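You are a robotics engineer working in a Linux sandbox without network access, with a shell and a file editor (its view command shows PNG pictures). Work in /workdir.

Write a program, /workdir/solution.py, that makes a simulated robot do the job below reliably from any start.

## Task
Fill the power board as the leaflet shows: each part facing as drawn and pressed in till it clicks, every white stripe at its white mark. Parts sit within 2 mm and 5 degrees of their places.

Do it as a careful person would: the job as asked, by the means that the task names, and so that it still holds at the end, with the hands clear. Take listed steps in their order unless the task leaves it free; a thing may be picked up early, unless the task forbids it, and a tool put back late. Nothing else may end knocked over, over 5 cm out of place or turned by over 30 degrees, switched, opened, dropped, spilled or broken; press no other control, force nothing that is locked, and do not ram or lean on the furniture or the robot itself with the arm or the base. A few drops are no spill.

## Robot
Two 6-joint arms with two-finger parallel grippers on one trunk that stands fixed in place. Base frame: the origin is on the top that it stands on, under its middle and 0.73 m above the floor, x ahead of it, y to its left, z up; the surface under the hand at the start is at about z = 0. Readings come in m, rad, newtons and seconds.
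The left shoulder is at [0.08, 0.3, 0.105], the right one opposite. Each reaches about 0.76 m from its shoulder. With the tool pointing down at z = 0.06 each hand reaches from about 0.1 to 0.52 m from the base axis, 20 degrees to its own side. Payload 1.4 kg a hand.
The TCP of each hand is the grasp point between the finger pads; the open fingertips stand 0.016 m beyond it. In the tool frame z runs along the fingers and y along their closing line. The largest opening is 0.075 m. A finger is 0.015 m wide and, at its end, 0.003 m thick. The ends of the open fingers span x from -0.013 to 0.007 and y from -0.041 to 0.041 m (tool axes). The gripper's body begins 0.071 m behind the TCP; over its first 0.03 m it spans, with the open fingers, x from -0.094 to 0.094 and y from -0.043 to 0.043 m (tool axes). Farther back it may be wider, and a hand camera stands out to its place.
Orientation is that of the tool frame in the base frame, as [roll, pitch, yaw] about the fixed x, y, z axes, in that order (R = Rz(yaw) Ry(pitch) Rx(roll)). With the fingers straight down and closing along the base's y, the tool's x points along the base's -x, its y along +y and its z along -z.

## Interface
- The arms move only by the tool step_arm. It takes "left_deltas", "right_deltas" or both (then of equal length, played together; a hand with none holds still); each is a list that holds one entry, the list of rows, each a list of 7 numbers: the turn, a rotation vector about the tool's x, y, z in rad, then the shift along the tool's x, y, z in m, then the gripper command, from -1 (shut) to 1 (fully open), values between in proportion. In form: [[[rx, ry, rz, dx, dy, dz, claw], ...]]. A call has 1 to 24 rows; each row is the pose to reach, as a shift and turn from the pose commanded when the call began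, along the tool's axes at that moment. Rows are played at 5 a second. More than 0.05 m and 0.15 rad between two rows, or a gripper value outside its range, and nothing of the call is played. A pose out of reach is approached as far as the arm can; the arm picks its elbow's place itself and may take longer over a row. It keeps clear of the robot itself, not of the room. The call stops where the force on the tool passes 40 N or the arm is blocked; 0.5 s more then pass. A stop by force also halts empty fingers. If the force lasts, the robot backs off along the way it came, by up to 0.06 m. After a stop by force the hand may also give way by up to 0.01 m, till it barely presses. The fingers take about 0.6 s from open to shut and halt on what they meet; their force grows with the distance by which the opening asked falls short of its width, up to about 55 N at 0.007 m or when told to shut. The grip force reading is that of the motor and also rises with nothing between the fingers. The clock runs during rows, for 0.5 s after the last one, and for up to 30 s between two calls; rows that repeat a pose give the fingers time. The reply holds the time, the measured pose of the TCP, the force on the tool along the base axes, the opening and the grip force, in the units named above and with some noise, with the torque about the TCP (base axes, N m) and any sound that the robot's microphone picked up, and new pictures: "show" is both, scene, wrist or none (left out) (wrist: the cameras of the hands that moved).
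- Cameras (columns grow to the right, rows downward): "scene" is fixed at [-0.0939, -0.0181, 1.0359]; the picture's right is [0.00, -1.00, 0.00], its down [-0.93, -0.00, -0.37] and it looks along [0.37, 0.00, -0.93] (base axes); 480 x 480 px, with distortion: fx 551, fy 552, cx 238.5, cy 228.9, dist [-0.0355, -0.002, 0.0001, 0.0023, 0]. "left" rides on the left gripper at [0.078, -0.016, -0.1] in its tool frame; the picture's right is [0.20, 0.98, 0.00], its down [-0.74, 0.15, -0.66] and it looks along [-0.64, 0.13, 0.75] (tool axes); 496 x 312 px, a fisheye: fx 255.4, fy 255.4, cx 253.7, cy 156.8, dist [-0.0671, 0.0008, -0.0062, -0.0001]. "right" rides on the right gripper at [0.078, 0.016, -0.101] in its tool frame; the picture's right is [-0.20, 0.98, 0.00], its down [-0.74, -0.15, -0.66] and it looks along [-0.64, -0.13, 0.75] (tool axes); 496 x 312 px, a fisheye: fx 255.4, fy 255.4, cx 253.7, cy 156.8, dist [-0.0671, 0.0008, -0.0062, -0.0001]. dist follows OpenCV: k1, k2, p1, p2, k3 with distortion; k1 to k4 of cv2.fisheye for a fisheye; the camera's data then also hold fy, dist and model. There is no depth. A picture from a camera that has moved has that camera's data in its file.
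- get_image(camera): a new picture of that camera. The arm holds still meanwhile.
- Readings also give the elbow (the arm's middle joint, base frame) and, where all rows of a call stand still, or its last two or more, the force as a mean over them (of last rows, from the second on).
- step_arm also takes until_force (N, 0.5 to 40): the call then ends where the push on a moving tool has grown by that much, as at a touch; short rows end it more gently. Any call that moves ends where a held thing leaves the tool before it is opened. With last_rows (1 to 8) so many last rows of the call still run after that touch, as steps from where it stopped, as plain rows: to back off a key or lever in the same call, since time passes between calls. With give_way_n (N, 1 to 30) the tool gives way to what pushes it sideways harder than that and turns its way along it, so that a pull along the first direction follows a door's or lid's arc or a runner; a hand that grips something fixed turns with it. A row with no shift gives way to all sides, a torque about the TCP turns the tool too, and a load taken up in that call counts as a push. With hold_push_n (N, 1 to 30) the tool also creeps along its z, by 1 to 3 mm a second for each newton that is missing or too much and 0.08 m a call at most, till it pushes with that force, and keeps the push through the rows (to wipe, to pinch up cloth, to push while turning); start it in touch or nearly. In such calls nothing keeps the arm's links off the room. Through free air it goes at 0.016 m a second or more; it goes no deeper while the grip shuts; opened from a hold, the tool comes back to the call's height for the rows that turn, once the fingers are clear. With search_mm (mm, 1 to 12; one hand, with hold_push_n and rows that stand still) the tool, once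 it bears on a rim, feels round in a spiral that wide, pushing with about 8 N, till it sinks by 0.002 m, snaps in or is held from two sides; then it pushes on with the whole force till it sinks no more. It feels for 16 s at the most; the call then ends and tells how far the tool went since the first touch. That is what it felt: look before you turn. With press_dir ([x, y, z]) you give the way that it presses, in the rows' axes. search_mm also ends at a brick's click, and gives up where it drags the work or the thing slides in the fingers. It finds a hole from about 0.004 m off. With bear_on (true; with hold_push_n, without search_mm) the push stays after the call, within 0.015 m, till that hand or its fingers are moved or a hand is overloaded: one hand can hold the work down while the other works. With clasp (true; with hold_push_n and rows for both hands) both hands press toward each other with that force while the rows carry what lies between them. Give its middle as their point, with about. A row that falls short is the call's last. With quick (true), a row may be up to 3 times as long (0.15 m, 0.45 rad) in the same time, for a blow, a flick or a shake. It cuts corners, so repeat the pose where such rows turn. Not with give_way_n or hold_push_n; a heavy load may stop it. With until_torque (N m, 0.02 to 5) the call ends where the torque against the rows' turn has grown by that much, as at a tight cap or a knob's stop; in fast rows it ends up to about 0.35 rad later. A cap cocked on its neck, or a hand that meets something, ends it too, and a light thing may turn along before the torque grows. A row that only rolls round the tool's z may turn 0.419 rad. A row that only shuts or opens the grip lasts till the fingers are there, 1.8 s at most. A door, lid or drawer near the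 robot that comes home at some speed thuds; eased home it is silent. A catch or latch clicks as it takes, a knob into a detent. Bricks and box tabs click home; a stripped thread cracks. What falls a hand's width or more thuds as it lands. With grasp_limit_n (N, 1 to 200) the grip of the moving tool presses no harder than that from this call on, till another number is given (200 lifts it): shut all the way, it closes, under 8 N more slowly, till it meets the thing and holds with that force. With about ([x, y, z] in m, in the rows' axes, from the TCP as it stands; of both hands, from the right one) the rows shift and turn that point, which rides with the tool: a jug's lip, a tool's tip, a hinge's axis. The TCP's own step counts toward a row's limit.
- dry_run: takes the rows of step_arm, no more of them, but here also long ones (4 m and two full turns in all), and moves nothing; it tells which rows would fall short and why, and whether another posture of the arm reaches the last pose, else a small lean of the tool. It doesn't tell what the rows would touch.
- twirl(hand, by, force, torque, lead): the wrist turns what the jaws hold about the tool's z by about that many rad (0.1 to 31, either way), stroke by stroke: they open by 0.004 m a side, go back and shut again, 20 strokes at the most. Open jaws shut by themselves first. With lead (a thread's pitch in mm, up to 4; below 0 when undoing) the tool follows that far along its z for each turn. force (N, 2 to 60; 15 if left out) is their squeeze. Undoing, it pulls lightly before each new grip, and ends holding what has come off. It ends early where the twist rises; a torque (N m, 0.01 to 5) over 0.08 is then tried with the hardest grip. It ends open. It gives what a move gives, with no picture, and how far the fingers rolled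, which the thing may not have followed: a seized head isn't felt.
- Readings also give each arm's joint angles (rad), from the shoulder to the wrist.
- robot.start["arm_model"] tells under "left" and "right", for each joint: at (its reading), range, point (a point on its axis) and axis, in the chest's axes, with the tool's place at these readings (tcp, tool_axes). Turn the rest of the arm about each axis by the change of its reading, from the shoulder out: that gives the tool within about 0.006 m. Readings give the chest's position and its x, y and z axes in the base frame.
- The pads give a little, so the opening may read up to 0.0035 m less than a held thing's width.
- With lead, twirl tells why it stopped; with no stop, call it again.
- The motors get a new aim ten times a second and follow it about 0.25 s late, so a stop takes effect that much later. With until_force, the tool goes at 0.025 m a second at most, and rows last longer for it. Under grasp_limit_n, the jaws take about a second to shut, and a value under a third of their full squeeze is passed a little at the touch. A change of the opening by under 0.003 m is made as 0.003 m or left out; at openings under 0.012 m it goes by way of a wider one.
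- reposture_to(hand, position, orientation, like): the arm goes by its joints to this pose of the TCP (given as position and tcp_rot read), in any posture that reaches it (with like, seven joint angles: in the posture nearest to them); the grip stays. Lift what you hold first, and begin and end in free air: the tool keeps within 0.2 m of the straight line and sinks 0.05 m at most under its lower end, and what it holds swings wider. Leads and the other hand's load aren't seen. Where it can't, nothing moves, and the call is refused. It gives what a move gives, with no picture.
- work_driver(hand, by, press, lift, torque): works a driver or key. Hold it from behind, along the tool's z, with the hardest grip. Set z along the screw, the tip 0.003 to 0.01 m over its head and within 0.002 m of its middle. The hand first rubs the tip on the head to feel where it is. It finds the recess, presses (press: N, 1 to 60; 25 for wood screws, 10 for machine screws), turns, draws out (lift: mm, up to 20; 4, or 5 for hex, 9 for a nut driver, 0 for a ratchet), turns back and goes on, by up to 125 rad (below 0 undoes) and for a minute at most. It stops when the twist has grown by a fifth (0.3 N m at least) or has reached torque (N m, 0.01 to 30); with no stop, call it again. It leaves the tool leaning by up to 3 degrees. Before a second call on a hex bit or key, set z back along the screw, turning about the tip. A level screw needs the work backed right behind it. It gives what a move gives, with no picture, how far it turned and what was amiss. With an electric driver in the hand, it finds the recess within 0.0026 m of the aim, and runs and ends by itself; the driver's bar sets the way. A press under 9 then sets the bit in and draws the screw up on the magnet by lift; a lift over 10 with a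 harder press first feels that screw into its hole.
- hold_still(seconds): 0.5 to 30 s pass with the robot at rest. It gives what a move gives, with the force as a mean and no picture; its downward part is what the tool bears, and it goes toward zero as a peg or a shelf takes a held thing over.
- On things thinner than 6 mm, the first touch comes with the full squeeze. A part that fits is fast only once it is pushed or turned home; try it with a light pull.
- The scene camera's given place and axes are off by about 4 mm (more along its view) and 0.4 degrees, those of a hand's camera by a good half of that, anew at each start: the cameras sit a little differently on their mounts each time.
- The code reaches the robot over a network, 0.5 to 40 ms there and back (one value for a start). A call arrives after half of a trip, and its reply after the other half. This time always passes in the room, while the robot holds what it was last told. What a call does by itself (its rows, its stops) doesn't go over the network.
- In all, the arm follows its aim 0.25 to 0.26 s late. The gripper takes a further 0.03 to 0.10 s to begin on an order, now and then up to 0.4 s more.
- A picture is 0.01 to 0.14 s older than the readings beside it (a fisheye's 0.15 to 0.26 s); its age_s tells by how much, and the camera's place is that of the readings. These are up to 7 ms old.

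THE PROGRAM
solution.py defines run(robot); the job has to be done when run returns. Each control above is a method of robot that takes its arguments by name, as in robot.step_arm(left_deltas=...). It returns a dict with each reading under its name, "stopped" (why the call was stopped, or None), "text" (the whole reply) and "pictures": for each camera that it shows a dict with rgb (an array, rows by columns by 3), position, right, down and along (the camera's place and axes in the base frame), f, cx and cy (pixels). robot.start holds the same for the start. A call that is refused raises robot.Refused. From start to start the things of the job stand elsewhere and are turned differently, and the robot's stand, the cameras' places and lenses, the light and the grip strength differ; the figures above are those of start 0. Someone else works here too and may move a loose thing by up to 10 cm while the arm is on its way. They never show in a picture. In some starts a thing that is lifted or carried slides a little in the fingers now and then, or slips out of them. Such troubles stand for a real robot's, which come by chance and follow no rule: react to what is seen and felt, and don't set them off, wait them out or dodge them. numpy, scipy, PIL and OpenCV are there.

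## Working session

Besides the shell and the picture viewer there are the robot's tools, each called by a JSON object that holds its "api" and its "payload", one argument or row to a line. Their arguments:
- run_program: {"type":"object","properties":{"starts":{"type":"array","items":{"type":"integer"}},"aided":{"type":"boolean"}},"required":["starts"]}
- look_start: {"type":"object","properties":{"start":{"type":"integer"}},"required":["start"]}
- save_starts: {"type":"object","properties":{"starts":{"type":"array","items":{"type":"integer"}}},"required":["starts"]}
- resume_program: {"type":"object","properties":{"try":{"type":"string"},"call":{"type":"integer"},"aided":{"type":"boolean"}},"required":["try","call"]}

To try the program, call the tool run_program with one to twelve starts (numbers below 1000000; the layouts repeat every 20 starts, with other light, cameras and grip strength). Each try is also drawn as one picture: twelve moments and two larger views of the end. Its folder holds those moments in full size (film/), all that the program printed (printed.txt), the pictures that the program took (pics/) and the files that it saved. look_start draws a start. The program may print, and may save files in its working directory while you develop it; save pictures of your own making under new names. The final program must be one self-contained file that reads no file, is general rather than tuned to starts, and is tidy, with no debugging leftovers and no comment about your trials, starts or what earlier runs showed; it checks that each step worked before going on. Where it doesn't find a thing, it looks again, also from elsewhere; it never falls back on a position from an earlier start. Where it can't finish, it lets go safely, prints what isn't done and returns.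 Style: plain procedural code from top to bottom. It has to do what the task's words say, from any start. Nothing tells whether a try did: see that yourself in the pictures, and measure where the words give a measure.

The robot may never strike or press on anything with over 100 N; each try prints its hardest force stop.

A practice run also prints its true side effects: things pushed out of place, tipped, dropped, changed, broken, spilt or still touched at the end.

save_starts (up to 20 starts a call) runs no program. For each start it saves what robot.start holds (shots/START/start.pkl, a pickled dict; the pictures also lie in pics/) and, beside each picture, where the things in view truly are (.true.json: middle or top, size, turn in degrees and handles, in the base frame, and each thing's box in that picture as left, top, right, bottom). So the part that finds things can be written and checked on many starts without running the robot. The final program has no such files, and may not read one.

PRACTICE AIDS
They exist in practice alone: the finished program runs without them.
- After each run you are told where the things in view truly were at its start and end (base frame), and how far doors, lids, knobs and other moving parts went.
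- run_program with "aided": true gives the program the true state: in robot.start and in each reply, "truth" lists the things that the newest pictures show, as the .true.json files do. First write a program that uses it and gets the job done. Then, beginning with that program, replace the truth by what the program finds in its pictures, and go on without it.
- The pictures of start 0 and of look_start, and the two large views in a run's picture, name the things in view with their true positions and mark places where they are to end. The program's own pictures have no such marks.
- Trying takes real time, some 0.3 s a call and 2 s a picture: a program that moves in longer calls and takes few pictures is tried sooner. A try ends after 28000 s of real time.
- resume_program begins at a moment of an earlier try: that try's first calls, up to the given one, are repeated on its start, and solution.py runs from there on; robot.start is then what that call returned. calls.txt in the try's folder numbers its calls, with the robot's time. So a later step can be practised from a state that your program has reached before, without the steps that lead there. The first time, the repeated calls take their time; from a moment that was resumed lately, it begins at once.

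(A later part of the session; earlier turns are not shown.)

```bash
cd /workdir && cat src/15_sight.py src/20_calib.py src/25_room.py
```

```text
# ---------------------------------------------------------------- finding a part's pose in a picture

def prepare(view):
    """Adds to a view how well each pixel fits each paint, and the way its edges run."""
    view.log = np.log(cv2.GaussianBlur(view.rgb, (0, 0), 0.5) + 8)
    tone = np.stack([view.log[..., 0] - view.log[..., 1], view.log[..., 2] - view.log[..., 1], view.log[..., 1]], -1)
    few = tone[::3, ::3].reshape(-1, 3)
    grey = few[(abs(few[:, :2]).max(1) < 0.22) & (few[:, 2] >= np.percentile(few[:, 2], 55))]
    view.tone = tone - np.float32(np.median(grey, 0) if len(grey) > 50 else [0, 0, 4.9])
    width, counts = np.float32([0.04, 0.04, 0.12]), (80, 80, 40)
    cells = np.ravel_multi_index(tuple(np.moveaxis((view.tone / width + (40, 40, 28)).astype(int), -1, 0)), counts, mode="clip")
    usual = ndimage.gaussian_filter(np.bincount(cells.ravel(), minlength=np.prod(counts)).reshape(counts) / cells.size / width.prod(), 0.8)
    view.usual, view.fits = np.log(usual + 0.03).astype(np.float32).ravel()[cells], {}
    smooth = cv2.GaussianBlur(view.log, (0, 0), 0.6)
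    gx, gy = cv2.Sobel(smooth, cv2.CV_32F, 1, 0) / 8, cv2.Sobel(smooth, cv2.CV_32F, 0, 1) / 8
    xx, yy, xy = (gx * gx).sum(-1), (gy * gy).sum(-1), (gx * gy).sum(-1)
    view.busy = 4 * cv2.GaussianBlur((xx + yy) / (xx + yy + 0.005), (0, 0), 2)
    view.grain = cv2.GaussianBlur(np.stack([yy - xx, -2 * xy], -1) / (xx + yy + 0.005)[..., None], (0, 0), 0.7)


def paint_fit(view, paint):
    """The log odds, for each pixel, that it shows this paint."""
    if paint not in view.fits:
        mean, spread = np.float32(PAINTS[paint]).reshape(2, 3)
        odds = -0.5 * (((view.tone - mean) / spread) ** 2).sum(-1) - np.log(15.75 * spread.prod()) - view.usual
        view.fits[paint] = np.clip(odds, -2, 3)
    return view.fits[paint]


def in_sight(view, points):
    """The pixels of points in the camera's frame, and whether nothing known stands before them."""
    pixels = project(view.lens, points)
    return pixels, sample(view.depth, pixels, cv2.INTER_NEAREST) > np.sqrt((points * points).sum(-1)) - 0.002


def likeness(view, model, poses, stride=1):
    """How well the picture shows the part at each of the poses, by colours and by edges, and how much of it is in sight."""
    M = (inverse(view.camera) @ poses).astype(np.float32)
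    side = ((inverse(M)[:, :3, 3] - model.middle) @ SIGHT_LINES.T).argmax(1)
    used = np.flatnonzero(model.skin_shown[np.unique(side)].any(0))[::stride]
    pixels, seen = in_sight(view, carry(M, model.skin[used].astype(np.float32)))
    area, colours = model.skin_shown[:, used][side], 0
    for paint in np.unique(model.paint[used]):
        own = model.paint[used] == paint
        colours += (sample(paint_fit(view, list(PAINTS)[paint]), pixels[:, own]) * area[:, own] * seen[:, own]).sum(1)
    colours, share = colours / area.sum(1).mean(), (area * seen).sum(1) / area.sum(1)
    used = np.flatnonzero(model.edge_shown[np.unique(side)].any(0))[::stride]
    pixels, seen = in_sight(view, carry(M, model.edge[used].astype(np.float32)))
    way = unit(project(view.lens, carry(M, (model.edge + model.along * MM)[used].astype(np.float32))) - pixels)
    grain, length = sample(view.grain, pixels), model.edge_shown[:, used][side]
    edges = grain[..., 0] * (way[..., 0] ** 2 - way[..., 1] ** 2) + grain[..., 1] * 2 * way[..., 0] * way[..., 1]
    return colours / 3 + (edges * length * seen).sum(1) / length.sum(1), share


def marking_score(view, model, P):
    """The log odds that the part's markings stand out from its ground colour where the pose P puts them; zero where none would show."""
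    M = inverse(view.camera) @ P
    corners = project(view.lens, carry(M, model.corners)).clip(0, 500)
    pixels = np.stack(np.meshgrid(*[np.arange(low - 2, high + 3) for low, high in zip(corners.min(0), corners.max(0))]), -1)
    paint, ranges = (values.reshape(pixels.shape[:2]) for values in paints_along(model, M, rays(view.lens, pixels).reshape(-1, 3)))
    seen = ndimage.binary_erosion((paint >= 0) & (sample(view.depth, pixels, cv2.INTER_NEAREST) > ranges - 0.002), iterations=2)
    tone, ground, score = sample(view.tone, pixels), model.paints[0], 0
    for mark in set(model.paints) - {ground}:
        mask = ndimage.gaussian_filter((paint == mark) * 1.0, 1.3)
        near = seen & ndimage.binary_dilation(paint == mark, iterations=5) & ~ndimage.binary_dilation((paint != mark) & (paint != ground) & (paint >= 0))
        if near.sum() > 10:
            contrast = np.subtract(*[list(PAINTS.values())[k][:3] for k in (mark, ground)])
            telling = contrast * [1, 1, 0.1]
            wanted, found = (values - values.mean() for values in (mask[near], tone[near] @ telling / (contrast @ telling)))
            size, overlap = wanted @ wanted + 1e-6, max(wanted @ found, 0)
            match = min(overlap / size, 1) * overlap / np.sqrt(size * (found @ found) + 1e-9)
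            score += 4.5 * np.tanh((match - 0.5) / 0.3) * size ** 2 / (size ** 2 + 100)
    return score


def nudges(v):
    return pose(Rotation.from_rotvec(v[:, :3]).as_matrix(), v[:, 3:])


def best_near(views, model, start, spread, rounds=5, count=120):
    """The pose round the start (covariance along the part's axes) that the pictures show best, by drawing and narrowing."""
    trust, mean, scatter = np.linalg.inv(spread), np.zeros(6), spread
    for _ in range(rounds):
        v = mean + now.chance.normal(size=(count, 6)) @ np.linalg.cholesky(scatter).T
        v[0] = mean
        scores = sum(likeness(view, model, start @ nudges(v), 2)[0] for view in views) / len(views) - 0.004 * ((v @ trust) * v).sum(1)
        best = v[np.argsort(-scores)[:count // 10]]
        mean, scatter = best.mean(0), 0.8 * np.cov(best.T) + 0.12 * scatter
    return start @ nudge(mean)


def edge_misses(view, model, M, reach):
    """For the part's edges: how far (pixels) the picture's edges lie from them, how that depends on the pose, and how clear they are."""
    shown = showing_edges(model, inverse(M)[:3, 3])
    points, along = model.edge[shown], model.along[shown]
    pixels, seen = in_sight(view, carry(M, points))
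    by_point = pixel_jacobian(view.lens, carry(M, points)) @ M[:3, :3]
    across = unit((by_point @ along[..., None])[..., 0])[:, ::-1] * [1, -1]
    steps = np.arange(-reach - 1, reach + 1.1, 0.5)
    spots = pixels[:, None, None] + steps[:, None, None] * across[:, None, None] + np.array([-1, 0, 1])[:, None] * (across[:, ::-1] * [1, -1])[:, None, None]
    strip = sample(view.rgb, spots, cv2.INTER_CUBIC).mean(2)
    slope = np.linalg.norm(strip[:, 2:] - strip[:, :-2], axis=-1) / (strip.mean((1, 2))[:, None] + 30)
    tops = (slope[:, 1:-1] >= slope[:, 2:]) & (slope[:, 1:-1] > slope[:, :-2])
    k, n = (tops * np.sqrt(slope[:, 1:-1]) * np.exp(-(steps[2:-2] / reach) ** 2)).argmax(1) + 1, np.arange(len(points))
    miss = steps[k + 1] + 0.5 * np.clip(peak(slope[n, k - 1], slope[n, k], slope[n, k + 1]), -1, 1)
    clear = tops[n, k - 1] * np.clip(slope[n, k] / 0.15 - 0.2, 0, 1) * seen
    return miss, np.einsum("na,nai->ni", across, by_point @ motion_jacobian(points)), clear


def fit_edges(view, model, start, spread, first=None):
    """The part's pose from its edges and from an expected pose; also what the picture alone tells, as information."""
    trust, fitted = np.linalg.inv(spread), start if first is None else first
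    for reach in (3, 3, 2, 2, 1.5):
        miss, J, clear = edge_misses(view, model, inverse(view.camera) @ fitted, reach)
        step = np.zeros(6)
        for _ in range(3):
            weight = clear / (1 + ((miss - J @ step) / (0.45 * reach)) ** 2) ** 2 / 0.8 ** 2
            told = J.T * weight @ J
            step = np.linalg.solve(told + trust, J.T * weight @ miss + trust @ gap(fitted, start))
        fitted = fitted @ nudge(step)
    return fitted, told


# ---------------------------------------------------------------- self-calibration on the board's print
# now.errors: the board's x, y, z and heading; then for each arm six joint offsets, six errors of the camera's mount,
# four of sag and six of the arm's foot.

ARM_ERRORS = {"left": slice(4, 26), "right": slice(26, 48)}
BACKLASH = np.array([0.003, 0.0013, 0.0005, 0.0005, 0.0014, 0.001])
READING_NOISE = np.diag([0.0018] * 3 + [0.0005] * 3) ** 2
USUAL_TORQUES = np.array([7.5, 5.3, 0.4, 0])
MASSES = [(1, 1.3, (0, 0, 0.13)), (2, 0.9, (0.12, 0, 0.05)), (3, 0.45, (0.06, 0, 0.03)), (4, 0.4, (0.03, 0, 0)), (5, 0.7, (0.015, 0, 0.08))]


def usual_errors():
    """The mean and the covariance of now.errors before anything is seen."""
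    mean = [[0, 0.007, 0.005, 0, 0, 0] + [0] * 6 + [0.0005, 0, 0.006, 0.006] + [0.0045 * SIDE[hand], -0.015, 0, 0, 0, -0.001] for hand in HANDS]
    arm = np.diag([0.008, 0.009, 0.009, 0.04, 0.035, 0.045] + [0.004] * 3 + [0.002] * 3 + [0.001, 0.0015, 0.003, 0.004]
                  + [0.003, 0.005, 0.002, 0.003, 0.003, 0.002])
    arm[19, 3] = 0.009
    root = block_diag(np.diag([0.012, 0.012, 0.0003, 0.03]), arm, arm)
    return np.r_[0.34, 0, BOARD_TOP, 0, np.ravel(mean)], root @ root.T


def set_errors(errors):
    now.errors = errors
    now.base = {hand: shift(shoulder(hand)) @ nudge(errors[ARM_ERRORS[hand]][16:]) @ shift(-shoulder(hand)) for hand in HANDS}


def board_pose():
    return pose(turn(now.errors[3] * Z), now.errors[:3])


def weight_torques(hand, q):
    """The torques that the arm's weight puts on its second to fifth joint."""
    frames = links(hand, q)
    axes = [frames[1][:3, 1], frames[2][:3, 1], frames[3][:3, 1], SIDE[hand] * frames[4][:3, 2]]
    moments = np.cumsum([9.81 * mass * carry(frames[k], middle) for k, mass, middle in MASSES[::-1]], 0)[::-1]
    weights = np.cumsum([9.81 * mass for _, mass, _ in MASSES[::-1]])[::-1]
    arms = [moments[j] - weights[j] * frames[j + 1][:3, 3] for j in range(4)]
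    return np.array([a[1] * r[0] - a[0] * r[1] for a, r in zip(axes, arms)])


def joint_errors(hand, q):
    """True less read joint angles."""
    errors = now.errors[ARM_ERRORS[hand]]
    return errors[:6] + np.r_[0, errors[12:16] * (weight_torques(hand, q) - USUAL_TORQUES), 0]


def camera_mount(hand):
    return now.mount[hand] @ nudge(now.errors[ARM_ERRORS[hand]][6:12])


def read_tool(hand):
    return pose(Rotation.from_euler("xyz", now.reading[hand + "_tcp_rot"]).as_matrix(), now.reading[hand + "_position"])


def read_joints(hand):
    """The joint angles, refined by the tool's pose, which is read more finely."""
    q = np.array(now.reading[hand + "_joint angles"])[[0, 1, 3, 4, 5, 6]]
    G, sharpness = tool_pose(hand, q), np.array([1, 1, 1, 6, 6, 6])
    J = jacobian(hand, q, G) * sharpness[:, None]
    return q + np.linalg.solve(J.T @ J + np.eye(6), J.T @ (sharpness * gap(G, now.base[hand] @ read_tool(hand))))


def taut_joints(hand):
    """The read joint angles less the play that the motors have taken up."""
    q = read_joints(hand)
    return q - BACKLASH * np.clip((now.aim[hand] - q) / 0.004, -1, 1)


def true_joints(hand):
    q = taut_joints(hand)
    return q + joint_errors(hand, q)


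def true_tool(hand):
    return tool_pose(hand, true_joints(hand))


def expected_camera(hand, q):
    """The camera's pose over the board at these read joint angles, and how it depends on now.errors."""
    angles = q + joint_errors(hand, q)
    camera = tool_pose(hand, angles) @ camera_mount(hand)
    by_joints, J = jacobian(hand, angles, camera), np.zeros((6, len(now.errors)))
    J[:, ARM_ERRORS[hand]] = np.c_[by_joints, np.eye(6), by_joints[:, 1:5] * (weight_torques(hand, q) - USUAL_TORQUES),
                                   carry_nudge(shift(-shoulder(hand)) @ camera)]
    J[:, :4] = -carry_nudge(shift(-now.errors[:3]) @ camera)[:, [3, 4, 5, 2]]
    return inverse(board_pose()) @ camera, J


def calibrate():
    """Fits now.errors to all the sights of the board."""
    for _ in range(2 if len(now.sights) < 12 else 1):
        trust = np.linalg.inv(now.first_spread)
        pull = trust @ (now.first_errors - now.errors)
        for sight in now.sights:
            camera, J = expected_camera(sight.hand, sight.q)
            blend = np.linalg.inv(np.eye(6) + sight.told @ READING_NOISE)
            miss = sight.told @ gap(camera, sight.camera) + sight.pull
            trust += J.T @ blend @ sight.told @ J
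            pull += J.T @ blend @ miss
        now.spread = np.linalg.inv(trust)
        set_errors(now.errors + now.spread @ pull)


def tip_pixel(lens, grey, into, tip):
    """Where the outline of a finger ends, near the pixel at which its tip is expected."""
    start, inner = project(lens, carry(into, np.array([tip, tip - [0.008, 0, 0.012]])))
    steps = np.arange(-9, 9.1, 0.25)
    pixels = start + 0.2 * (start - inner) + np.stack(np.meshgrid(steps, steps), -1)
    patch = sample(grey, pixels)
    labels = ndimage.label(patch < np.mean(np.percentile(patch, (2, 70))))[0]
    spots = pixels[labels == np.bincount(labels[labels > 0], minlength=1).argmax()]
    along = spots @ unit(start - inner)
    return spots[along > along.max() - 1.5].mean(0)


def find_fingertips(hand, views):
    """Sharpens the camera's mount by where the open fingertips show against the changing ground behind them."""
    lens, into = views[0].lens, inverse(camera_mount(hand))
    tips = np.array([[4.6, side * 39.5 - 0.5 * SIDE[hand], 16.1] for side in (1, -1)]) * MM
    grey = np.percentile([view.grey for view in views], 85, axis=0).astype(np.float32)
    seen, J = carry(into, tips), np.zeros((4, len(now.errors)))
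    J[:, ARM_ERRORS[hand]][:, 6:12] = -(pixel_jacobian(lens, seen) @ motion_jacobian(seen)).reshape(4, 6)
    miss = np.ravel([tip_pixel(lens, grey, into, tip) for tip in tips] - project(lens, seen))
    if miss @ np.linalg.solve(J @ now.spread @ J.T + 0.5 ** 2 * np.eye(4), miss) < 25:
        gain = now.first_spread @ J.T @ np.linalg.inv(J @ now.first_spread @ J.T + 0.5 ** 2 * np.eye(4))
        now.first_errors = now.first_errors + gain @ (miss + J @ (now.errors - now.first_errors))
        now.first_spread = now.first_spread - gain @ J @ now.first_spread
        calibrate()


def place_view(view):
    """Sets the camera's pose of a hand's picture from the joint angles and, where it shows, from the board."""
    camera, J = expected_camera(view.hand, view.q)
    fitted, told, pull, view.marks = register(view, camera, J @ now.spread @ J.T + READING_NOISE)
    if view.marks >= 10:
        now.sights = [s for s in now.sights if s.hand != view.hand or s.marks > view.marks + 5 or abs(s.q - view.q).max() > 0.15]
        now.sights.append(Record(hand=view.hand, q=view.q, camera=fitted, told=told, pull=pull, marks=view.marks))
        calibrate()
    view.camera = board_pose() @ (fitted if view.marks >= 4 else camera)


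# ---------------------------------------------------------------- the robot's shape and what it must keep clear of (mm)

FINGER = [(16, -11, 5, 3), (-10, -26, 8, 10), (-35, -56, 8, 19), (-50, -88, 8, 24)]
ARM_BALLS = [(1, 0, 0, 70, 40), (1, 0, 0, 135, 40), (1, 0, 0, 200, 40), (1, 0, 0, 264, 50), (2, 35, 0, 50, 42), (2, 95, 0, 60, 35),
             (2, 145, 0, 60, 33), (2, 195, 0, 60, 33), (2, 245, 0, 60, 43), (3, 35, 0, 35, 38), (3, 74, 0, 55, 38), (4, -5, 0, 0, 38)]
BENCH = [(-79, 79, -121, 121, 14), (-75.5, 75.5, -111, 111, 21.5), (-61, 61, 106, 121, 25), (-61, 61, -121, -106, 25),
         (-6, 26, 384, 416, 80), (-118, -62, 432, 478, 39), (-55, 75, -470, -340, 44), (-131, -89, -533, -347, 27), (-12, 102, -622, -508, 26)]


def finger_balls():
    """Balls (x, y, z, radius) that fill a finger; y runs outward from its pad."""
    table, balls = np.array(FINGER[::-1], float), []
    for z in (14.5, 11, 7, 2, -4, -11, -19, -28, -38, -49):
        low, high, thick = (np.interp(z, table[:, 0], table[:, k]) for k in (1, 2, 3))
        count = int((high - low) / max(0.8 * thick, 5)) + 1
        balls += [(x, thick / 2, z, thick / 2) for x in np.linspace(low + thick / 2, high - thick / 2, count)]
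    return np.array(balls) * MM


FINGER_BALLS = finger_balls()


def hand_balls(hand, opening):
    """Balls that fill the gripper, in the tool's frame."""
    body = [(x, y, -73, 18) for x in (-76, -55, -34, -13) for y in (-25, 0, 25)] + [(-44, 0, -103, 32), (-44, 0, -133, 32), (-74, 0, -95, 20)]
    camera = [(x, -SIDE[hand] * x / 5, -116, 9) for x in (-5, 10, 25, 40, 55)] + [(81, -16 * SIDE[hand], -108, 19)]
    finger = FINGER_BALLS + [0, opening / 2, 0, 0]
    return np.concatenate([finger, finger * [1, -1, 1, 1], np.array(body + camera) * MM])


def move_balls(M, balls):
    middles = carry(M, balls[:, :3])
    return np.concatenate([middles, np.broadcast_to(balls[:, 3:], middles.shape[:-1] + (1,))], -1)


def arm_balls(hand, q):
    frames, balls = links(hand, q), np.array(ARM_BALLS)
    return np.concatenate([move_balls(frames[k], balls[balls[:, 0] == k, 1:] * MM) for k in (1, 2, 3, 4)], -2)


def block(M, low, high):
    """A box between two corners in the frame M: the pose that leads into its own frame, and its half size."""
    low, high = np.array(low) * MM, np.array(high) * MM
    return inverse(M @ shift((low + high) / 2)), (high - low) / 2


def foot_blocks():
    return [block(shift([0.06, y, 0]), *box) for y in (-0.3, 0.3) for box in (((-40, -100, 0), (40, 100, 22)), ((-45, -45, 0), (55, 45, 140)))]


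def fixed_blocks():
    """The table, the robot's feet and mast, and the fittings round the board."""
    level, base = board_pose() @ shift(-now.errors[2] * Z), np.eye(4)
    blocks = [block(base, (-2000, -2000, -500), (2000, 2000, 0)), block(base, (-45, -45, 0), (45, 45, 25)),
              block(base, (-25, -25, 0), (25, 25, 900)), *foot_blocks()]
    blocks += [block(level, (x0, y0, 0), (x1, y1, top)) for x0, x1, y0, y1, top in BENCH]
    return blocks + [block(level @ pose(turn(0.55 * Y), [0.176, y, 0]), (0, -213, 0), (200, 213, 320)) for y in (-0.57, 0, 0.57)]


def block_distances(balls, blocks):
    """How far each ball (last axis but one) is from the nearest block."""
    flat = np.nan_to_num(balls.reshape(-1, 4).astype(np.float32))
    low, high = flat[:, :3].min(0), flat[:, :3].max(0)
    nearest = np.full(len(flat), 0.1, np.float32)
    for into, half in blocks:
        if (abs(carry(into, (low + high) / 2)) - half - abs(into[:3, :3]) @ (high - low) / 2).max() < 0.1:
            out = abs(np.float32(into[:3, :3]) @ flat[:, :3].T + np.float32(into[:3, 3:])) - np.float32(half[:, None])
            nearest = np.minimum(nearest, np.sqrt((np.maximum(out, 0) ** 2).sum(0)) + np.minimum(out.max(0), 0))
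    return (nearest - flat[:, 3]).reshape(balls.shape[:-1])


def ball_distance(a, b):
    """The least distance between two sets of balls, or between those of two stacks."""
    a, b = a.astype(np.float32), b.astype(np.float32)
    squares = (a[..., :3] ** 2).sum(-1)[..., None] + (b[..., :3] ** 2).sum(-1)[..., None, :] - 2 * a[..., :3] @ np.swapaxes(b[..., :3], -1, -2)
    return (np.sqrt(np.maximum(squares, 0)) - a[..., 3:] - b[..., None, :, 3]).min((-1, -2))


def rough_balls(hand, opening, load=()):
    """Fewer and larger balls round the gripper and its load."""
    finger = np.array([(-3, 2, 9, 9), (-7, 4, -6, 16), (-8, 8, -28, 18), (-35, 8, -30, 18), (-10, 12, -48, 18), (-42, 12, -50, 18),
                       (-72, 12, -52, 18)]) * MM + [0, opening / 2, 0, 0]
    return np.concatenate([finger, finger * [1, -1, 1, 1], hand_balls(hand, opening)[2 * len(FINGER_BALLS):], np.reshape(load, (-1, 4))])


def width_of(hand):
    return now.reading[hand + "_width"]


def body_balls(hand, q, opening=None):
    tool = rough_balls(hand, width_of(hand) if opening is None else opening, load_balls(hand))
    return np.concatenate([arm_balls(hand, q), move_balls(tool_pose(hand, q), tool)], -2)


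def self_room(hand, arm, tool):
    """The room between the hand and its own upper arm."""
    return ball_distance(arm[..., :4, :], np.concatenate([arm[..., 10:, :], tool], -2)) - 0.01


def clearance(hand, q, blocks, other=None, opening=None):
    """The room round the arm at each set of joint angles. The robot's own parts count as 1 cm larger."""
    balls = body_balls(hand, q, opening)
    room = np.minimum(block_distances(balls[..., 2:, :], blocks).min(-1), self_room(hand, balls[..., :12, :], balls[..., 12:, :]))
    return room if other is None else np.minimum(room, ball_distance(balls, other) - 0.01)


def within_limits(q, margin=0.05):
    return ((q > LIMITS[:, 0] + margin) & (q < LIMITS[:, 1] - margin)).all(-1)


def way_is_free(hand, path, blocks, other, ends):
    """Whether the arm keeps 2 cm clear along the path, or nearly as much as its ends have, near them."""
    fine = np.concatenate([np.linspace(a, b, int(abs(b - a).max() / 0.07) + 2) for a, b in zip(path, path[1:])])
    needed = np.minimum.reduce([np.minimum(room - 0.003 + 0.05 * abs(fine - q).max(1), 0.02) for q, room in ends])
    return all((clearance(hand, fine[k::4], blocks, other) > needed[k::4]).all() for k in (2, 0, 1, 3) if len(fine) > k)


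def find_way(hand, goal, blocks):
    """A path of joint angles to the goal, straight or by way of one or two other postures; None where there is none."""
    start, other = true_joints(hand), body_balls(OTHER[hand], true_joints(OTHER[hand]))
    ends = [(q, clearance(hand, q, blocks, other)) for q in (start, goal)]
    if way_is_free(hand, [start, goal], blocks, other, ends):
        return [goal]
    count = 500
    scatter = now.chance.normal(size=(count, 1, 6)) * now.chance.uniform(0.05, 0.6, (count, 1, 1)) * [0.7, 1, 1, 1, 0.7, 0.7]
    shares = np.sort(now.chance.uniform(-0.3, 1.3, (count, 2, 1)).clip(0, 1), 1)
    vias = start + shares * (goal - start) + scatter
    vias = vias[within_limits(vias).all(1)]
    vias = vias[(clearance(hand, vias, blocks, other) > 0.02).all(1)]
    lengths = [sum(np.linalg.norm(b - a) for a, b in zip([start, *via], [*via, goal])) for via in vias]
    return next(([*via, goal] for via in vias[np.argsort(lengths)] if way_is_free(hand, [start, *via, goal], blocks, other, ends)), None)


def depth_image(view, balls, blocks):
    """For each pixel, how far away the nearest of the balls and blocks is; zero outside the lens's circle."""
    height, width = view.rgb.shape[:2]
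    lines = rays(view.lens, np.stack(np.meshgrid(np.arange(0.5, width, 2), np.arange(0.5, height, 2)), -1)).reshape(-1, 3)
    depth = np.where(lines[:, 2] > 0.5, 9, 0).astype(np.float32)
    for into, half in blocks:
        M = into @ view.camera
        pace = np.float32(M[:3, :3] @ lines.T + 1e-9)
        a, b = np.float32(-half - M[:3, 3])[:, None] / pace, np.float32(half - M[:3, 3])[:, None] / pace
        enter, leave = np.minimum(a, b).max(0), np.maximum(a, b).min(0)
        depth = np.where((enter < leave) & (enter > 0), np.minimum(depth, enter), depth)
    depth = cv2.resize(depth.reshape(height // 2, width // 2), (width, height), interpolation=cv2.INTER_NEAREST)
    nearest, middles = np.full_like(depth, 9), carry(inverse(view.camera), balls[:, :3])
    ranges = np.linalg.norm(middles, axis=1)
    for k in np.argsort(-ranges):
        if ranges[k] > 2 * balls[k, 3] + 0.02 and middles[k, 2] > 0.35 * ranges[k]:
            radius = view.lens["f"] * np.arcsin(balls[k, 3] / ranges[k]) * (1.1 + 0.15 * (1 - middles[k, 2] / ranges[k])) + 2.5
            cv2.circle(nearest, np.round(project(view.lens, middles[k])).astype(int), int(radius), float(ranges[k]), -1)
    return np.minimum(depth, nearest)
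```

```bash
cd /workdir && cat src/30_motion.py src/40_things.py
```

```text
# ---------------------------------------------------------------- motion

# How far an aim must lead a moving joint (mrad): friction, friction per N m of load, offset, offset per N m; and the doubt of each.
LEADS = np.array([[5, 0, 0, 0], [5.5, 2.2, 0, 0], [5, 2.1, 0, -0.8], [11, 4, 0, 0], [12, 8, 0, 0], [12, 0, 0, 0]]) * MM
LEAD_DOUBTS = np.array([[2, 0, 1, 0], [3, 0.6, 2, 0.6], [3, 0.6, 2, 0.8], [3, 6, 2, 6], [4, 8, 2, 8], [4, 0, 2, 0]]) * MM
STIFFNESS = np.array([80, 80, 80, 10, 10, 10])
WIDEST = 0.075


def note(reply):
    now.reading, now.clicks = reply, now.clicks + ("snap" in reply["text"])
    return reply


def check_loads():
    """Raises InterruptedError where a held thing has left the fingers."""
    for hand, thing in now.held.items():
        if thing and width_of(hand) < 0.5 * now.gripped[hand]:
            now.held[hand] = None
            lose(thing)
            raise InterruptedError(f"the {thing.kind} has slipped out of the fingers")


def play(aims, opening=None, **options):
    """Commands the hands through rows of joint angles; aims and opening are keyed by hand. Returns why it stopped."""
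    now.opening.update(opening or {})
    count, first = max(len(rows) for rows in aims.values()), 0
    aims = {hand: np.array([rows[min(i, len(rows) - 1)] for i in range(count)]) for hand, rows in aims.items()}
    while first < count:
        deltas, last = {}, min(first + 24, count)
        for hand, rows in aims.items():
            origin, claw = tool_pose(hand, now.aim[hand]), float(np.clip(2 * now.opening[hand] / WIDEST - 1, -1, 1))
            deltas[hand] = [gap(origin, G).tolist() + [claw] for G in tool_pose(hand, rows[first:last])]
            last = min([last] + [first + i for i, row in enumerate(deltas[hand]) if np.linalg.norm(row[:3]) > 2.5])
        try:
            reply = note(now.robot.step_arm(**{hand + "_deltas": [rows[:last - first]] for hand, rows in deltas.items()}, **options))
        except now.robot.Refused as refusal:
            return str(refusal)
        trouble = reply["stopped"] or ("out of reach" if "out of reach" in reply["text"] else None)
        for hand in HANDS:
            if reply["stopped"] or (trouble and hand in aims):
                now.aim[hand], now.sure[hand] = read_joints(hand), False
            elif hand in aims:
                now.aim[hand] = aims[hand][last - 1]
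        check_loads()
        if trouble:
            return trouble
        first = last
    return None


def spaced(hand, path, shift_step, turn_step):
    """Rows along a path of joint angles, no farther apart than the steps."""
    fine = np.concatenate([np.linspace(a, b, 12, endpoint=False) for a, b in zip(path, path[1:])] + [path[-1:]])
    G = tool_pose(hand, fine)
    D = inverse(G[:-1]) @ G[1:]
    turned = np.arccos(np.clip((np.trace(D[:, :3, :3], axis1=1, axis2=2) - 1) / 2, -1, 1))
    steps = np.maximum.reduce([np.linalg.norm(D[:, :3, 3], axis=1) / shift_step, turned / turn_step,
                               abs(np.diff(fine, axis=0)).max(1) / (1.2 * turn_step)])
    along = np.r_[0, np.cumsum(steps + 1e-9)]
    pace = np.r_[0.5, np.ones(max(int(along[-1] - 0.3), 0)), 0.6, 0.2]
    wanted = np.cumsum(pace) / pace.sum() * along[-1]
    return np.stack([np.interp(wanted, along, fine[:, j]) for j in range(6)], -1)


def lead_terms(hand, q, way):
    torques = np.r_[0, weight_torques(hand, q), 0]
    return np.stack([way, way * abs(torques), np.ones(6), torques], -1)


def leads(hand, q, way):
    """How far the aims must lie beyond the joints to move them this way, as learnt from the latest moves."""
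    terms = lead_terms(hand, q, way)
    expected = (terms * LEADS).sum(1)
    for j in range(6):
        moves = [move for move in now.moves[hand][-80:] if move.telling[j]]
        if moves:
            F, places = np.array([terms[j]] + [move.terms[j] for move in moves]), np.array([q] + [move.q for move in moves])
            near = np.exp(-((places[:, None] - places) ** 2).sum(-1) / 0.4 ** 2)
            K = F * LEAD_DOUBTS[j] ** 2 @ F.T + 0.0025 ** 2 * (near * (1 + np.outer(F[:, 0], F[:, 0])) + 1.5 * np.eye(len(F)))
            expected[j] += K[0, 1:] @ np.linalg.solve(K[1:, 1:], [move.strain[j] for move in moves] - F[1:] @ LEADS[j])
    return expected


def follow(hand, path, shift_step, turn_step, rest, free=True, **options):
    """Makes the true joint angles follow the path, leading each joint by its friction. Returns why it stopped."""
    start, read = true_joints(hand), read_joints(hand)
    rows = spaced(hand, np.array([start, *path]), shift_step, turn_step)
    steps = np.diff(np.r_[[start], rows], axis=0)
    errors = np.linspace(joint_errors(hand, read), joint_errors(hand, rows[-1]), len(rows) + 1)[1:]
    lead = np.where(steps > 0, *[leads(hand, rows[-1], way * np.ones(6)) + way * BACKLASH for way in (1, -1)])
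    aims = np.where(abs(rows - start).max(0) > 0.001, rows - errors + lead, now.aim[hand])
    aims = list(np.clip(aims, LIMITS[:, 0] + 0.003, LIMITS[:, 1] - 0.003))
    trouble = play({hand: aims + aims[-1:] * rest}, **options)
    if free and now.sure[hand] and not trouble:
        q, way = read_joints(hand), np.sign(steps[-1])
        telling = ((q - read) * way > 0.006) & (steps[-3:].sum(0) * way > 0.006)
        now.moves[hand].append(Record(q=q, terms=lead_terms(hand, q, way), strain=now.aim[hand] - q, telling=telling))
    return trouble


def travel(hand, goal, rest=3):
    """Moves the arm briskly through free air to these true joint angles. Tells whether it got there."""
    for attempt in range(3):
        if not now.sure[hand]:
            set_aim(hand)
        path = find_way(hand, goal, all_blocks())
        if path is not None and not follow(hand, path, 0.07 / (1 + attempt), 0.28 / (1 + attempt), rest, quick=True):
            return True
    return False


def line(A, B, count=5):
    """Poses along the straight way from A to B."""
    v = gap(A, B)
    return np.array([A @ nudge(v * k / count) for k in range(1, count + 1)])


def glide(hand, G, step=0.012, rest=3, **options):
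    """Moves the tool straight to the true pose G."""
    path = joints_for(hand, line(true_tool(hand), G))
    path = path[np.isfinite(path).all(1)]
    return follow(hand, path, step, 0.07, rest, **options) if len(path) else "out of reach"


def miss_of(hand, G, weights=(0.02, 0.02, 0.03, 1, 1, 1)):
    """How far the tool is from the pose G; a turn counts by what it does a little way off."""
    return np.linalg.norm(gap(true_tool(hand), G) * weights)


def settle(hand, G, tolerance=0.001, weights=(0.02, 0.02, 0.03, 1, 1, 1), tries=5):
    """Works off what friction has left between the tool and the pose G. Joints move in small jerks, so it stirs as few as will do."""
    for _ in range(tries):
        q, here = true_joints(hand), true_tool(hand)
        miss, J = gap(here, G) * weights, jacobian(hand, q, here) * np.array(weights)[:, None]
        choices = []
        for moving in np.stack(grid(*[(0, 1)] * 6), -1):
            step = np.linalg.solve((J * moving).T @ (J * moving) + 0.02 ** 2 * np.eye(6), (J * moving).T @ miss)
            if (abs(step) >= 0.003 * moving).all() and within_limits(q + step, 0.015):
                choices.append((((miss - J @ step) ** 2).sum() + ((J * moving * 0.0025) ** 2).sum() + ((0.03 * step) ** 2).sum(), step))
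        step = min(choices, key=lambda choice: choice[0])[1] if choices else np.zeros(6)
        if np.linalg.norm(miss) < tolerance or not step.any() or follow(hand, [q + step], 0.02, 0.1, 0):
            break
    return miss_of(hand, G, weights) < 2 * tolerance


def push(hand, point, force, rows=5):
    """Bears on what the tool touches at the point with this force, by straining each joint as much as that takes."""
    q = read_joints(hand)
    strain = jacobian(hand, true_joints(hand), shift(point))[3:].T @ force / STIFFNESS
    way = np.clip(strain / 0.01, -1, 1) * [1, 1, 1, 0, 0, 0]
    aim = np.clip(q + strain + leads(hand, q, way), LIMITS[:, 0] + 0.003, LIMITS[:, 1] - 0.003)
    count = max(rows, int(abs(aim - now.aim[hand]).sum() / 0.1) + 1)
    return play({hand: [*np.linspace(now.aim[hand], aim, count + 1)[1:], aim]})


def grip(hand, opening):
    """Opens or shuts the fingers and gives the width that they come to."""
    play({hand: [now.aim[hand]] * 3}, {hand: opening})
    return width_of(hand)


def set_aim(hand):
    """Gives the arm an absolute aim where it stands, so that what it is commanded is known again."""
    q = np.clip(read_joints(hand), LIMITS[:, 0] + 0.02, LIMITS[:, 1] - 0.02)
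    G = inverse(now.base[hand]) @ tool_pose(hand, q)
    try:
        note(now.robot.reposture_to(hand=hand, position=G[:3, 3].tolist(), orientation=Rotation.from_matrix(G[:3, :3]).as_euler("xyz").tolist()))
        now.aim[hand], now.sure[hand] = q, True
    except now.robot.Refused:
        pass


def robot_balls(view):
    """The balls of both arms, those of the picture's own hand placed by its camera."""
    sets = [arm_balls(hand, true_joints(hand)) for hand in HANDS if hand != view.hand]
    return np.concatenate(sets + [move_balls(tool_in(view, hand), hand_balls(hand, width_of(hand))) for hand in HANDS])


def tool_in(view, hand):
    return view.camera @ inverse(camera_mount(hand)) if hand == view.hand else true_tool(hand)


def pose_in(view, thing):
    return tool_in(view, thing.hand) @ thing.pose if thing.hand else pose_of(thing)


def blocks_in(view, but=None):
    return [b for thing in now.things if thing is not but for b in thing_blocks(thing, pose_in(view, thing))]


def make_view(name, picture):
    view = Record(hand=name, lens=now.lens[name], marks=0, rgb=picture["rgb"].astype(np.float32))
    view.grey = view.rgb[..., :2].mean(-1)
    if name == "scene":
        view.camera = given_place(picture) if now.scene is None else board_pose() @ now.scene
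    else:
        view.q, view.camera = taut_joints(name), true_tool(name) @ camera_mount(name)
    view.free = np.float32(depth_image(view, robot_balls(view), blocks_in(view)) > 5)
    if name != "scene":
        place_view(view)
    view.balls = robot_balls(view)
    prepare(view)
    return view


def look(name):
    return make_view(name, now.robot.get_image(camera=name)["pictures"][name])


def begin(robot):
    now.robot, now.reading, now.sights, now.scene, now.clicks = robot, robot.start, [], None, 0
    now.opening, now.sure, now.held = dict.fromkeys(HANDS, WIDEST), dict.fromkeys(HANDS, False), dict.fromkeys(HANDS)
    now.moves, now.gripped, now.clear = {hand: [] for hand in HANDS}, {}, {}
    now.chance, now.things, now.lost, now.unseen = np.random.default_rng(0), [], [], []
    now.first_errors, now.first_spread = usual_errors()
    now.spread = now.first_spread
    set_errors(now.first_errors)
    pictures = robot.start["pictures"]
    now.lens = {name: {key: picture[key] for key in ("f", "fy", "cx", "cy", "dist", "model")} for name, picture in pictures.items()}
    now.aim = {hand: read_joints(hand) for hand in HANDS}
    now.mount = {hand: inverse(read_tool(hand)) @ given_place(pictures[hand]) for hand in HANDS}
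    for hand in HANDS:
        own = Record(lens=now.lens[hand], rgb=pictures[hand]["rgb"], camera=now.mount[hand])
        now.clear[hand] = cv2.erode(np.float32(depth_image(own, hand_balls(hand, WIDEST), []) > 5), np.ones((25, 25)), borderValue=0)


# ---------------------------------------------------------------- what is known of the things on the bench

# The parts in the leaflet's order, with the place (mm, board frame) of the middle of each one's underside.
PLACES = [("fuse", (-34, -12, 3.5)), ("fuse", (-61, -12, 3.5)), ("relay", (-53, 87, 0)), ("relay", (-53, 44, 0)),
          ("terminal block", (-55, -78, 0)), ("choke", (-2, 8, 0)), ("transformer", (-4, 75, 0)), ("control card", (-8, -66, 3.5)),
          ("rectifier", (49, -72, 0)), ("capacitor", (49, 83, 0)), ("capacitor", (49, 38, 0)), ("capacitor", (49, -7, 0))]
SOCKETS = [((x - 7, y - 5.5, 0), (x + 7, y + 5.5, 13.5)) for x in (-34, -61) for y in (-29, 3)] + [((-13, -97.5, 0), (-3, -34.5, 11))]


def place_pose(place):
    return board_pose() @ shift(np.array(PLACES[place][1]) * MM)


def new_thing(kind, P):
    return Record(kind=kind, model=model_of(kind), pose=inverse(board_pose()) @ P, hand=None, place=None, failures=[],
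                  odds=np.zeros(len(flips_of(kind))))


def pose_of(thing):
    """A thing's pose in the base frame. thing.pose is given in the frame of the hand that holds it, else of the board."""
    return (true_tool(thing.hand) if thing.hand else board_pose()) @ thing.pose


def middle_of(thing):
    return carry(pose_of(thing), thing.model.middle)


def load_balls(hand):
    thing = now.held[hand]
    if thing is None:
        return []
    half = (thing.model.high - thing.model.low) / 2
    radius = min(half.min() + 0.002, 0.012)
    spots = np.stack(grid(*[np.linspace(-1, 1, int(h / radius + 0.8)) * max(h - 0.7 * radius, 0) for h in half]), -1)
    return move_balls(thing.pose, np.c_[thing.model.middle + spots, np.full(len(spots), radius)])


def thing_blocks(thing, P):
    """Boxes round a thing at the pose P."""
    main = [points for _, points in SHAPES[thing.kind] if np.ptp(points, axis=0).min() > 1.5 or np.ptp(points, axis=0).max() > 30]
    return [block(P, points.min(0), points.max(0)) for points in (main if len(main) <= 3 else [np.concatenate(main)])]


def all_blocks(but=None):
    blocks = fixed_blocks() + [block(board_pose(), *corners) for corners in SOCKETS] + now.unseen
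    return blocks + [b for thing in now.things if thing is not but and not thing.hand for b in thing_blocks(thing, pose_of(thing))]


def spread_about(model, P, angles, shifts):
    """The covariance along a part's axes of doubts that are given along the base's axes, about the part's middle."""
    A = carry_nudge(shift(-carry(P, model.middle)) @ P)
    return A @ np.diag(np.r_[np.broadcast_to(angles, 3), np.broadcast_to(shifts, 3)] ** 2) @ A.T


def joint_likeness(views, model, poses, stride=1):
    """The mean likeness over the pictures that have the part in sight."""
    scores, shares = np.array([likeness(view, model, poses, stride) for view in views]).swapaxes(0, 1)
    return scores.sum(0) / np.maximum(shares.mean(1).sum(), 0.8)
```

```bash
cd /workdir && cat src/45_looking.py src/47_finding.py
```

```text
# ---------------------------------------------------------------- keeping track of things by sight

@cache
def flips_of(kind):
    """The turns, end for end and about the upright axis, that leave a part's outline much as it is."""
    if kind == "fuse" or kind not in GRIPS:
        return np.eye(4)[None]
    count, middle = {"capacitor": 36, "choke": 1}.get(kind, 2), np.array(GRIPS[kind][-1][2]) * MM
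    over, spin = grid((0, np.pi), np.arange(count) * 2 * np.pi / count)
    return shift(middle) @ pose(turns(0, over) @ turns(2, spin)) @ shift(-middle)


def best_flip(views, thing, P):
    """Adds what the pictures tell to the odds of each flip of the thing. Gives the likeliest flip, and the pose that goes with it."""
    flips, model = flips_of(thing.kind), thing.model
    poses = P @ flips
    if 1 < len(flips) <= 4:
        poses = [best_near(views, model, M, spread_about(model, M, 0.03, 0.0015), 3, 60) for M in poses]
    odds = 0.7 * thing.odds + [sum(marking_score(view, model, M) for view in views) for M in poses]
    k = (odds + 0.5 * (np.arange(len(odds)) == 0) * (len(odds) <= 4)).argmax()
    order = np.einsum("aij,bij->ab", (flips[k] @ flips)[:, :3, :3], flips[:, :3, :3]).argmax(1)
    thing.odds = np.maximum(odds[order] - odds[k], -7)
    return flips[k], poses[k]


def refit(view, thing, spread, flip=False):
    """The likeness and the pose of a thing in a picture, near where it is expected. With flip, it may prove to lie the other way round."""
    view.depth = depth_image(view, view.balls, blocks_in(view, thing))
    P = best_near([view], thing.model, pose_in(view, thing), 1.5 * spread)
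    if flip and len(thing.odds) > 1:
        F, P = best_flip([view], thing, P)
        thing.pose, spread = thing.pose @ F, carry_nudge(F) @ spread @ carry_nudge(F).T
    P = fit_edges(view, thing.model, pose_in(view, thing), spread, P)[0]
    return joint_likeness([view], thing.model, P[None])[0], P


def between_pads(thing):
    """The pose of a held thing, set square and central between the pads."""
    across = thing.pose[1, :3]
    axis = abs(across).argmax()
    round_about = {"capacitor": 2, "fuse": 1}.get(thing.kind, axis)
    closing = np.eye(3)[axis] * np.sign(across[axis]) if axis == round_about else unit(across * (np.arange(3) != round_about))
    middle = np.array(next((grip for grip in GRIPS[thing.kind] if grip[0] == axis), GRIPS[thing.kind][0])[2]) * MM
    P = shift(PAD) @ pose(turn(np.cross(thing.pose[:3, :3] @ closing, Y))) @ shift(-PAD) @ thing.pose
    return shift(-carry(P, middle)[1] * Y) @ P


def hold_look(hand, doubt=1):
    """Looks how the held thing sits in the fingers, and gives the picture. With little doubt, a small change counts as noise."""
    thing, view = now.held[hand], look(hand)
    if doubt >= 1:
        thing.pose = between_pads(thing)
    spread = spread_about(thing.model, thing.pose, (0.02, 0.07 * doubt, 0.02), (0.0025 * doubt, 0.0007, 0.0025 * doubt))
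    spread[2, 2] += 0.08 ** 2 * (thing.kind == "capacitor")
    score, P = refit(view, thing, spread, doubt >= 1)
    steady = doubt < 1 and not differs(thing, pose_in(view, thing), P, 0.0015, 0.06)
    thing.pose = thing.pose @ nudge(gap(pose_in(view, thing), P) * (0.25 if steady else 1))
    return view


def is_known(thing):
    return any(other is thing for other in now.things)


def lose(thing):
    """Notes that a thing is no longer where it was thought to be."""
    now.lost.append(middle_of(thing))
    now.things = [other for other in now.things if other is not thing]


def check_things(view, wanted):
    """Fits the wanted thing and its loose neighbours anew."""
    for thing in [t for t in now.things if t.place is None and t.kind in GRIPS and np.linalg.norm(middle_of(t) - middle_of(wanted)) < 0.09]:
        view.depth = depth_image(view, view.balls, blocks_in(view, thing))
        if likeness(view, thing.model, pose_of(thing)[None])[1][0] > (0.15 if thing is wanted else 0.6):
            score, P = refit(view, thing, spread_about(thing.model, pose_of(thing), (0.04, 0.04, 0.08), (0.004, 0.004, 0.001)), thing is wanted)
            if score > 0.2:
                thing.pose = inverse(board_pose()) @ P
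            else:
                lose(thing)


# ---------------------------------------------------------------- surveying the bench

def bench_spots(step=0.025, wide=0.37):
    """Points all over the part of the bench on which things can lie."""
    spots = np.stack(grid(np.arange(0.07, 0.58, step), now.errors[1] + np.arange(-wide, wide + 0.01, step), [0.015]), -1)
    return spots[block_distances(np.c_[spots + 0.03 * Z, np.zeros(len(spots))], fixed_blocks()) > 0]


def view_quality(hand, cameras, spots):
    """How well the hand's camera would show each spot from each pose, were nothing but its own gripper in the way."""
    seen = carry(inverse(cameras), spots)
    ranges = np.linalg.norm(seen, axis=-1)
    clear = sample(now.clear[hand], project(now.lens[hand], seen), cv2.INTER_NEAREST)
    return clear * np.minimum(0.24 / ranges, 1) ** 2 * np.clip((cameras[:, 2:3, 3] - spots[:, 2]) / ranges * 1.5 - 0.3, 0, 1)


def vantage(hand, spots, needs, earlier=()):
    """A tool pose from which the camera sees most of what is needed, unlike the earlier postures, and how much that is."""
    count, chance, mount = 4000, now.chance, camera_mount(hand)
    targets = spots[chance.choice(len(spots), count, p=needs / needs.sum())]
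    R = turns(2, np.arctan2(targets[:, 1] - shoulder(hand)[1], targets[:, 0] - shoulder(hand)[0]) + chance.uniform(-0.5, 0.5, count)) \
        @ turns(0, chance.uniform(-0.7, 0.7, count)) @ turns(1, chance.uniform(-0.9, 0.8, count)) @ np.diag([-1, 1, -1]) @ turns(2, chance.uniform(-1.9, 1.9, count))
    G = pose(R, targets - R @ mount[:3, :3] @ unit([0, -0.3, 1]) * chance.uniform(0.2, 0.32, (count, 1)) - R @ mount[:3, 3])
    G = G[within_limits(joints_for(hand, G), 0.1)][:350]
    if len(G) == 0:
        return None, 0
    q, other = joints_for(hand, G), body_balls(OTHER[hand], parked(OTHER[hand]))
    worth = view_quality(hand, G @ mount, spots) @ needs * (clearance(hand, q, all_blocks(), other) > 0.025)
    for before in earlier:
        worth *= 1 - 0.8 * np.exp(-((q - before) ** 2).sum(1) / 1.2 ** 2)
    return G[worth.argmax()], worth.max()


def find_board():
    """Finds the board roughly in the fixed camera's picture. Tells whether it is there."""
    view = look("scene")
    match, camera = print_search(view, inverse(board_pose()) @ view.camera, 300, np.arange(-3, 4) * 0.04, [0])
    board = view.camera @ inverse(camera)
    now.first_errors[:4] = *board[:2, 3], BOARD_TOP, np.arctan2(board[1, 0], board[0, 0])
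    set_errors(now.first_errors)
    now.scene = register(view, camera, np.diag([0.008] * 3 + [0.008] * 3) ** 2)[0] if match > 0.5 else None
    return match > 0.5


def learn_arm(hand):
    """Looks at the board from several sides to learn how the arm and its camera err. Tells whether it has seen the board."""
    marks, earlier, views = carry(board_pose(), np.array(MARKS) * [MM, MM, 0]), [], []
    for _ in range(9):
        G = vantage(hand, marks, np.ones(len(marks)), earlier)[0]
        if G is not None and reach(hand, G):
            earlier.append(true_joints(hand))
            view = look(hand)
            views += [Record(lens=view.lens, grey=view.grey)] * (view.marks >= 18)
        if len(views) == 5:
            find_fingertips(hand, views)
            break
    return len(views) > 1


def sweep(spots, needs, most):
    """Looks at the spots from one place after another, and gives the pictures one by one."""
    for _ in range(most):
        choices = [(*vantage(hand, spots, needs + 1e-6), hand) for hand in HANDS]
        G, worth, hand = max(choices, key=lambda choice: choice[1])
        if G is None:
            continue
        quality = view_quality(hand, (G @ camera_mount(hand))[None], spots)[0]
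        needs *= 1 - 0.4 * quality
        park(OTHER[hand])
        if reach(hand, G):
            view = look(hand)
            view.depth = depth_image(view, view.balls, foot_blocks())
            needs *= 1 - 0.9 * quality * in_sight(view, carry(inverse(view.camera), spots))[1]
            yield view


# ---------------------------------------------------------------- finding the things

# What gives each thing away: its paints, their height over the ground (mm), and how much fine pattern counts. The most striking come first.
CUES = {"pink pad": (["pink"], 12, 0), "grey pad": (["slate"], 12, 0), "relay": (["blue"], 11, 0), "terminal block": (["orange"], 11, 0),
        "control card": (["red"], 10, 0), "choke": (["winding"], 11, 0.5), "capacitor": (["navy"], 22, 0),
        "transformer": (["yellow", "black"], 22, 0), "rectifier": (["metal"], 18, 1), "fuse": (["cream"], 7, 1)}


def on_ground(spots):
    """The spots, set on the bench or on the pad or board that is there."""
    tops = [(board_pose(), (0.079, 0.121), BOARD_TOP)] + [(pose_of(t), t.model.high[:2], 0.012) for t in now.things if t.kind not in GRIPS]
    return np.c_[spots[:, :2], np.max([top * (abs(carry(inverse(P), spots)[:, :2]) < half).all(1) for P, half, top in tops], 0)]


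def sharpness(view, spots):
    """The pixels of the spots, and how well the picture shows each."""
    points = carry(inverse(view.camera), spots)
    pixels, seen = in_sight(view, points)
    return pixels, seen * np.minimum(0.25 / np.linalg.norm(points, axis=1), 1.3) ** 2


def hints(views, kind):
    """The spots at which the pictures agree most on a patch of this thing's paints, the likeliest first."""
    step, (paints, height, pattern), size = 0.004, CUES[kind], model_of(kind).size
    xs, ys = np.arange(0.02, 0.66, step), now.errors[1] + np.arange(-0.48, 0.48, step)
    spots = on_ground(np.stack(grid(xs, ys, [0]), -1)) * [1, 1, kind in GRIPS]
    sums = np.zeros((2, len(spots)))
    for view in views:
        pixels, weight = sharpness(view, spots + height * MM * Z)
        sums += [weight * sample(np.max([paint_fit(view, paint) for paint in paints], 0) + pattern * view.busy, pixels), weight]
    radii = np.array([0.17, 0.45] if kind in GRIPS else [0.25, 0.9]) * size / step
    near, far = ((total - 0.1) / (weight + 0.1) for total, weight in (ndimage.gaussian_filter(sums.reshape(2, len(xs), -1), (0, r, r)) for r in radii))
    worth = (near - 0.5 * far).ravel() - 9 * (block_distances(np.c_[spots + height * MM * Z, np.zeros(len(spots))], all_blocks()) < -0.001)
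    tops = np.flatnonzero((worth == ndimage.maximum_filter(worth.reshape(len(xs), -1), int(0.5 * size / step) + 1).ravel()) & (worth > 0))
    return spots[tops[np.argsort(-worth[tops])]]


def resting_turns(kind):
    """The ways in which a thing can lie."""
    if kind == "fuse" or kind not in GRIPS:
        return np.eye(3)[None]
    if kind == "capacitor":
        return np.concatenate([turns(0, np.pi / 2) @ turns(2, np.arange(8) * np.pi / 4), turns(0, np.array([0, np.pi]))])
    tips = {"transformer": (-139, 139, -92, 92), "choke": (-95, 95)}.get(kind, (-90, 90))
    return np.concatenate([turns(1, np.radians([*tips, 0, 180])), turns(0, np.radians([90, -90]))])


def resting_poses(kind, spots):
    """A thing's poses for every rest and heading, with its middle over each of the spots."""
    model, rests = model_of(kind), resting_turns(kind)
    r, heading, s = grid(np.arange(len(rests)), np.arange(12 if len(rests) == 1 else 24) * np.pi / 12, np.arange(len(spots)))
    body = model.corners[model.corners[:, 2] >= 0] - model.middle
    R = turns(2, heading) @ rests[r]
    return pose(R, spots[s] - R @ model.middle - (rests[:, 2] @ body.T).min(1)[r, None] * Z)


def locate(views, kind, spot):
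    """The likeness and the pose of a thing that lies near the spot."""
    model, found = model_of(kind), []
    step, lean = (max(0.12 * model.size, 0.005), 0.09) if kind in GRIPS else (0.015, 0.002)
    steps = np.arange(-2, 3) * step if kind not in GRIPS or kind == "control card" else np.arange(-1, 2) * step
    poses = resting_poses(kind, spot + np.stack(grid(steps, steps, [0]), -1))
    scores = np.concatenate([joint_likeness(views, model, some, 4) for some in np.array_split(poses, len(poses) // 1500 + 1)])
    for _ in range(5):
        P = poses[scores.argmax()]
        scores[np.einsum("nij,ij->n", poses[:, :3, :3], P[:3, :3]) > 2.7] -= 0.3
        P = best_near(views, model, P, spread_about(model, P, (lean, lean, 0.12), (0.6 * step, 0.6 * step, 0.035 * lean)), 4, 80)
        found.append((joint_likeness(views, model, P[None])[0], P))
    P = max(found, key=lambda pair: pair[0])[1]
    P = best_near(views, model, P, spread_about(model, P, (1.5 * lean, 1.5 * lean, 0.06), (0.003, 0.003, 0.03 * lean)))
    return max(found + [(joint_likeness(views, model, P[None])[0], P)], key=lambda pair: pair[0])


def best_views(views, kind, spot):
    """The few pictures that show the most of a thing at the spot."""
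    around = spot + CUES[kind][1] * MM * Z + np.stack(grid((-1, 0, 1), (-1, 0, 1), [0]), -1) * 0.25 * model_of(kind).size
    worth = np.array([sharpness(view, around)[1].mean() for view in views])
    return [views[k] for k in np.argsort(-worth)[:4] if worth[k] >= 0.25 * worth.max()]
```

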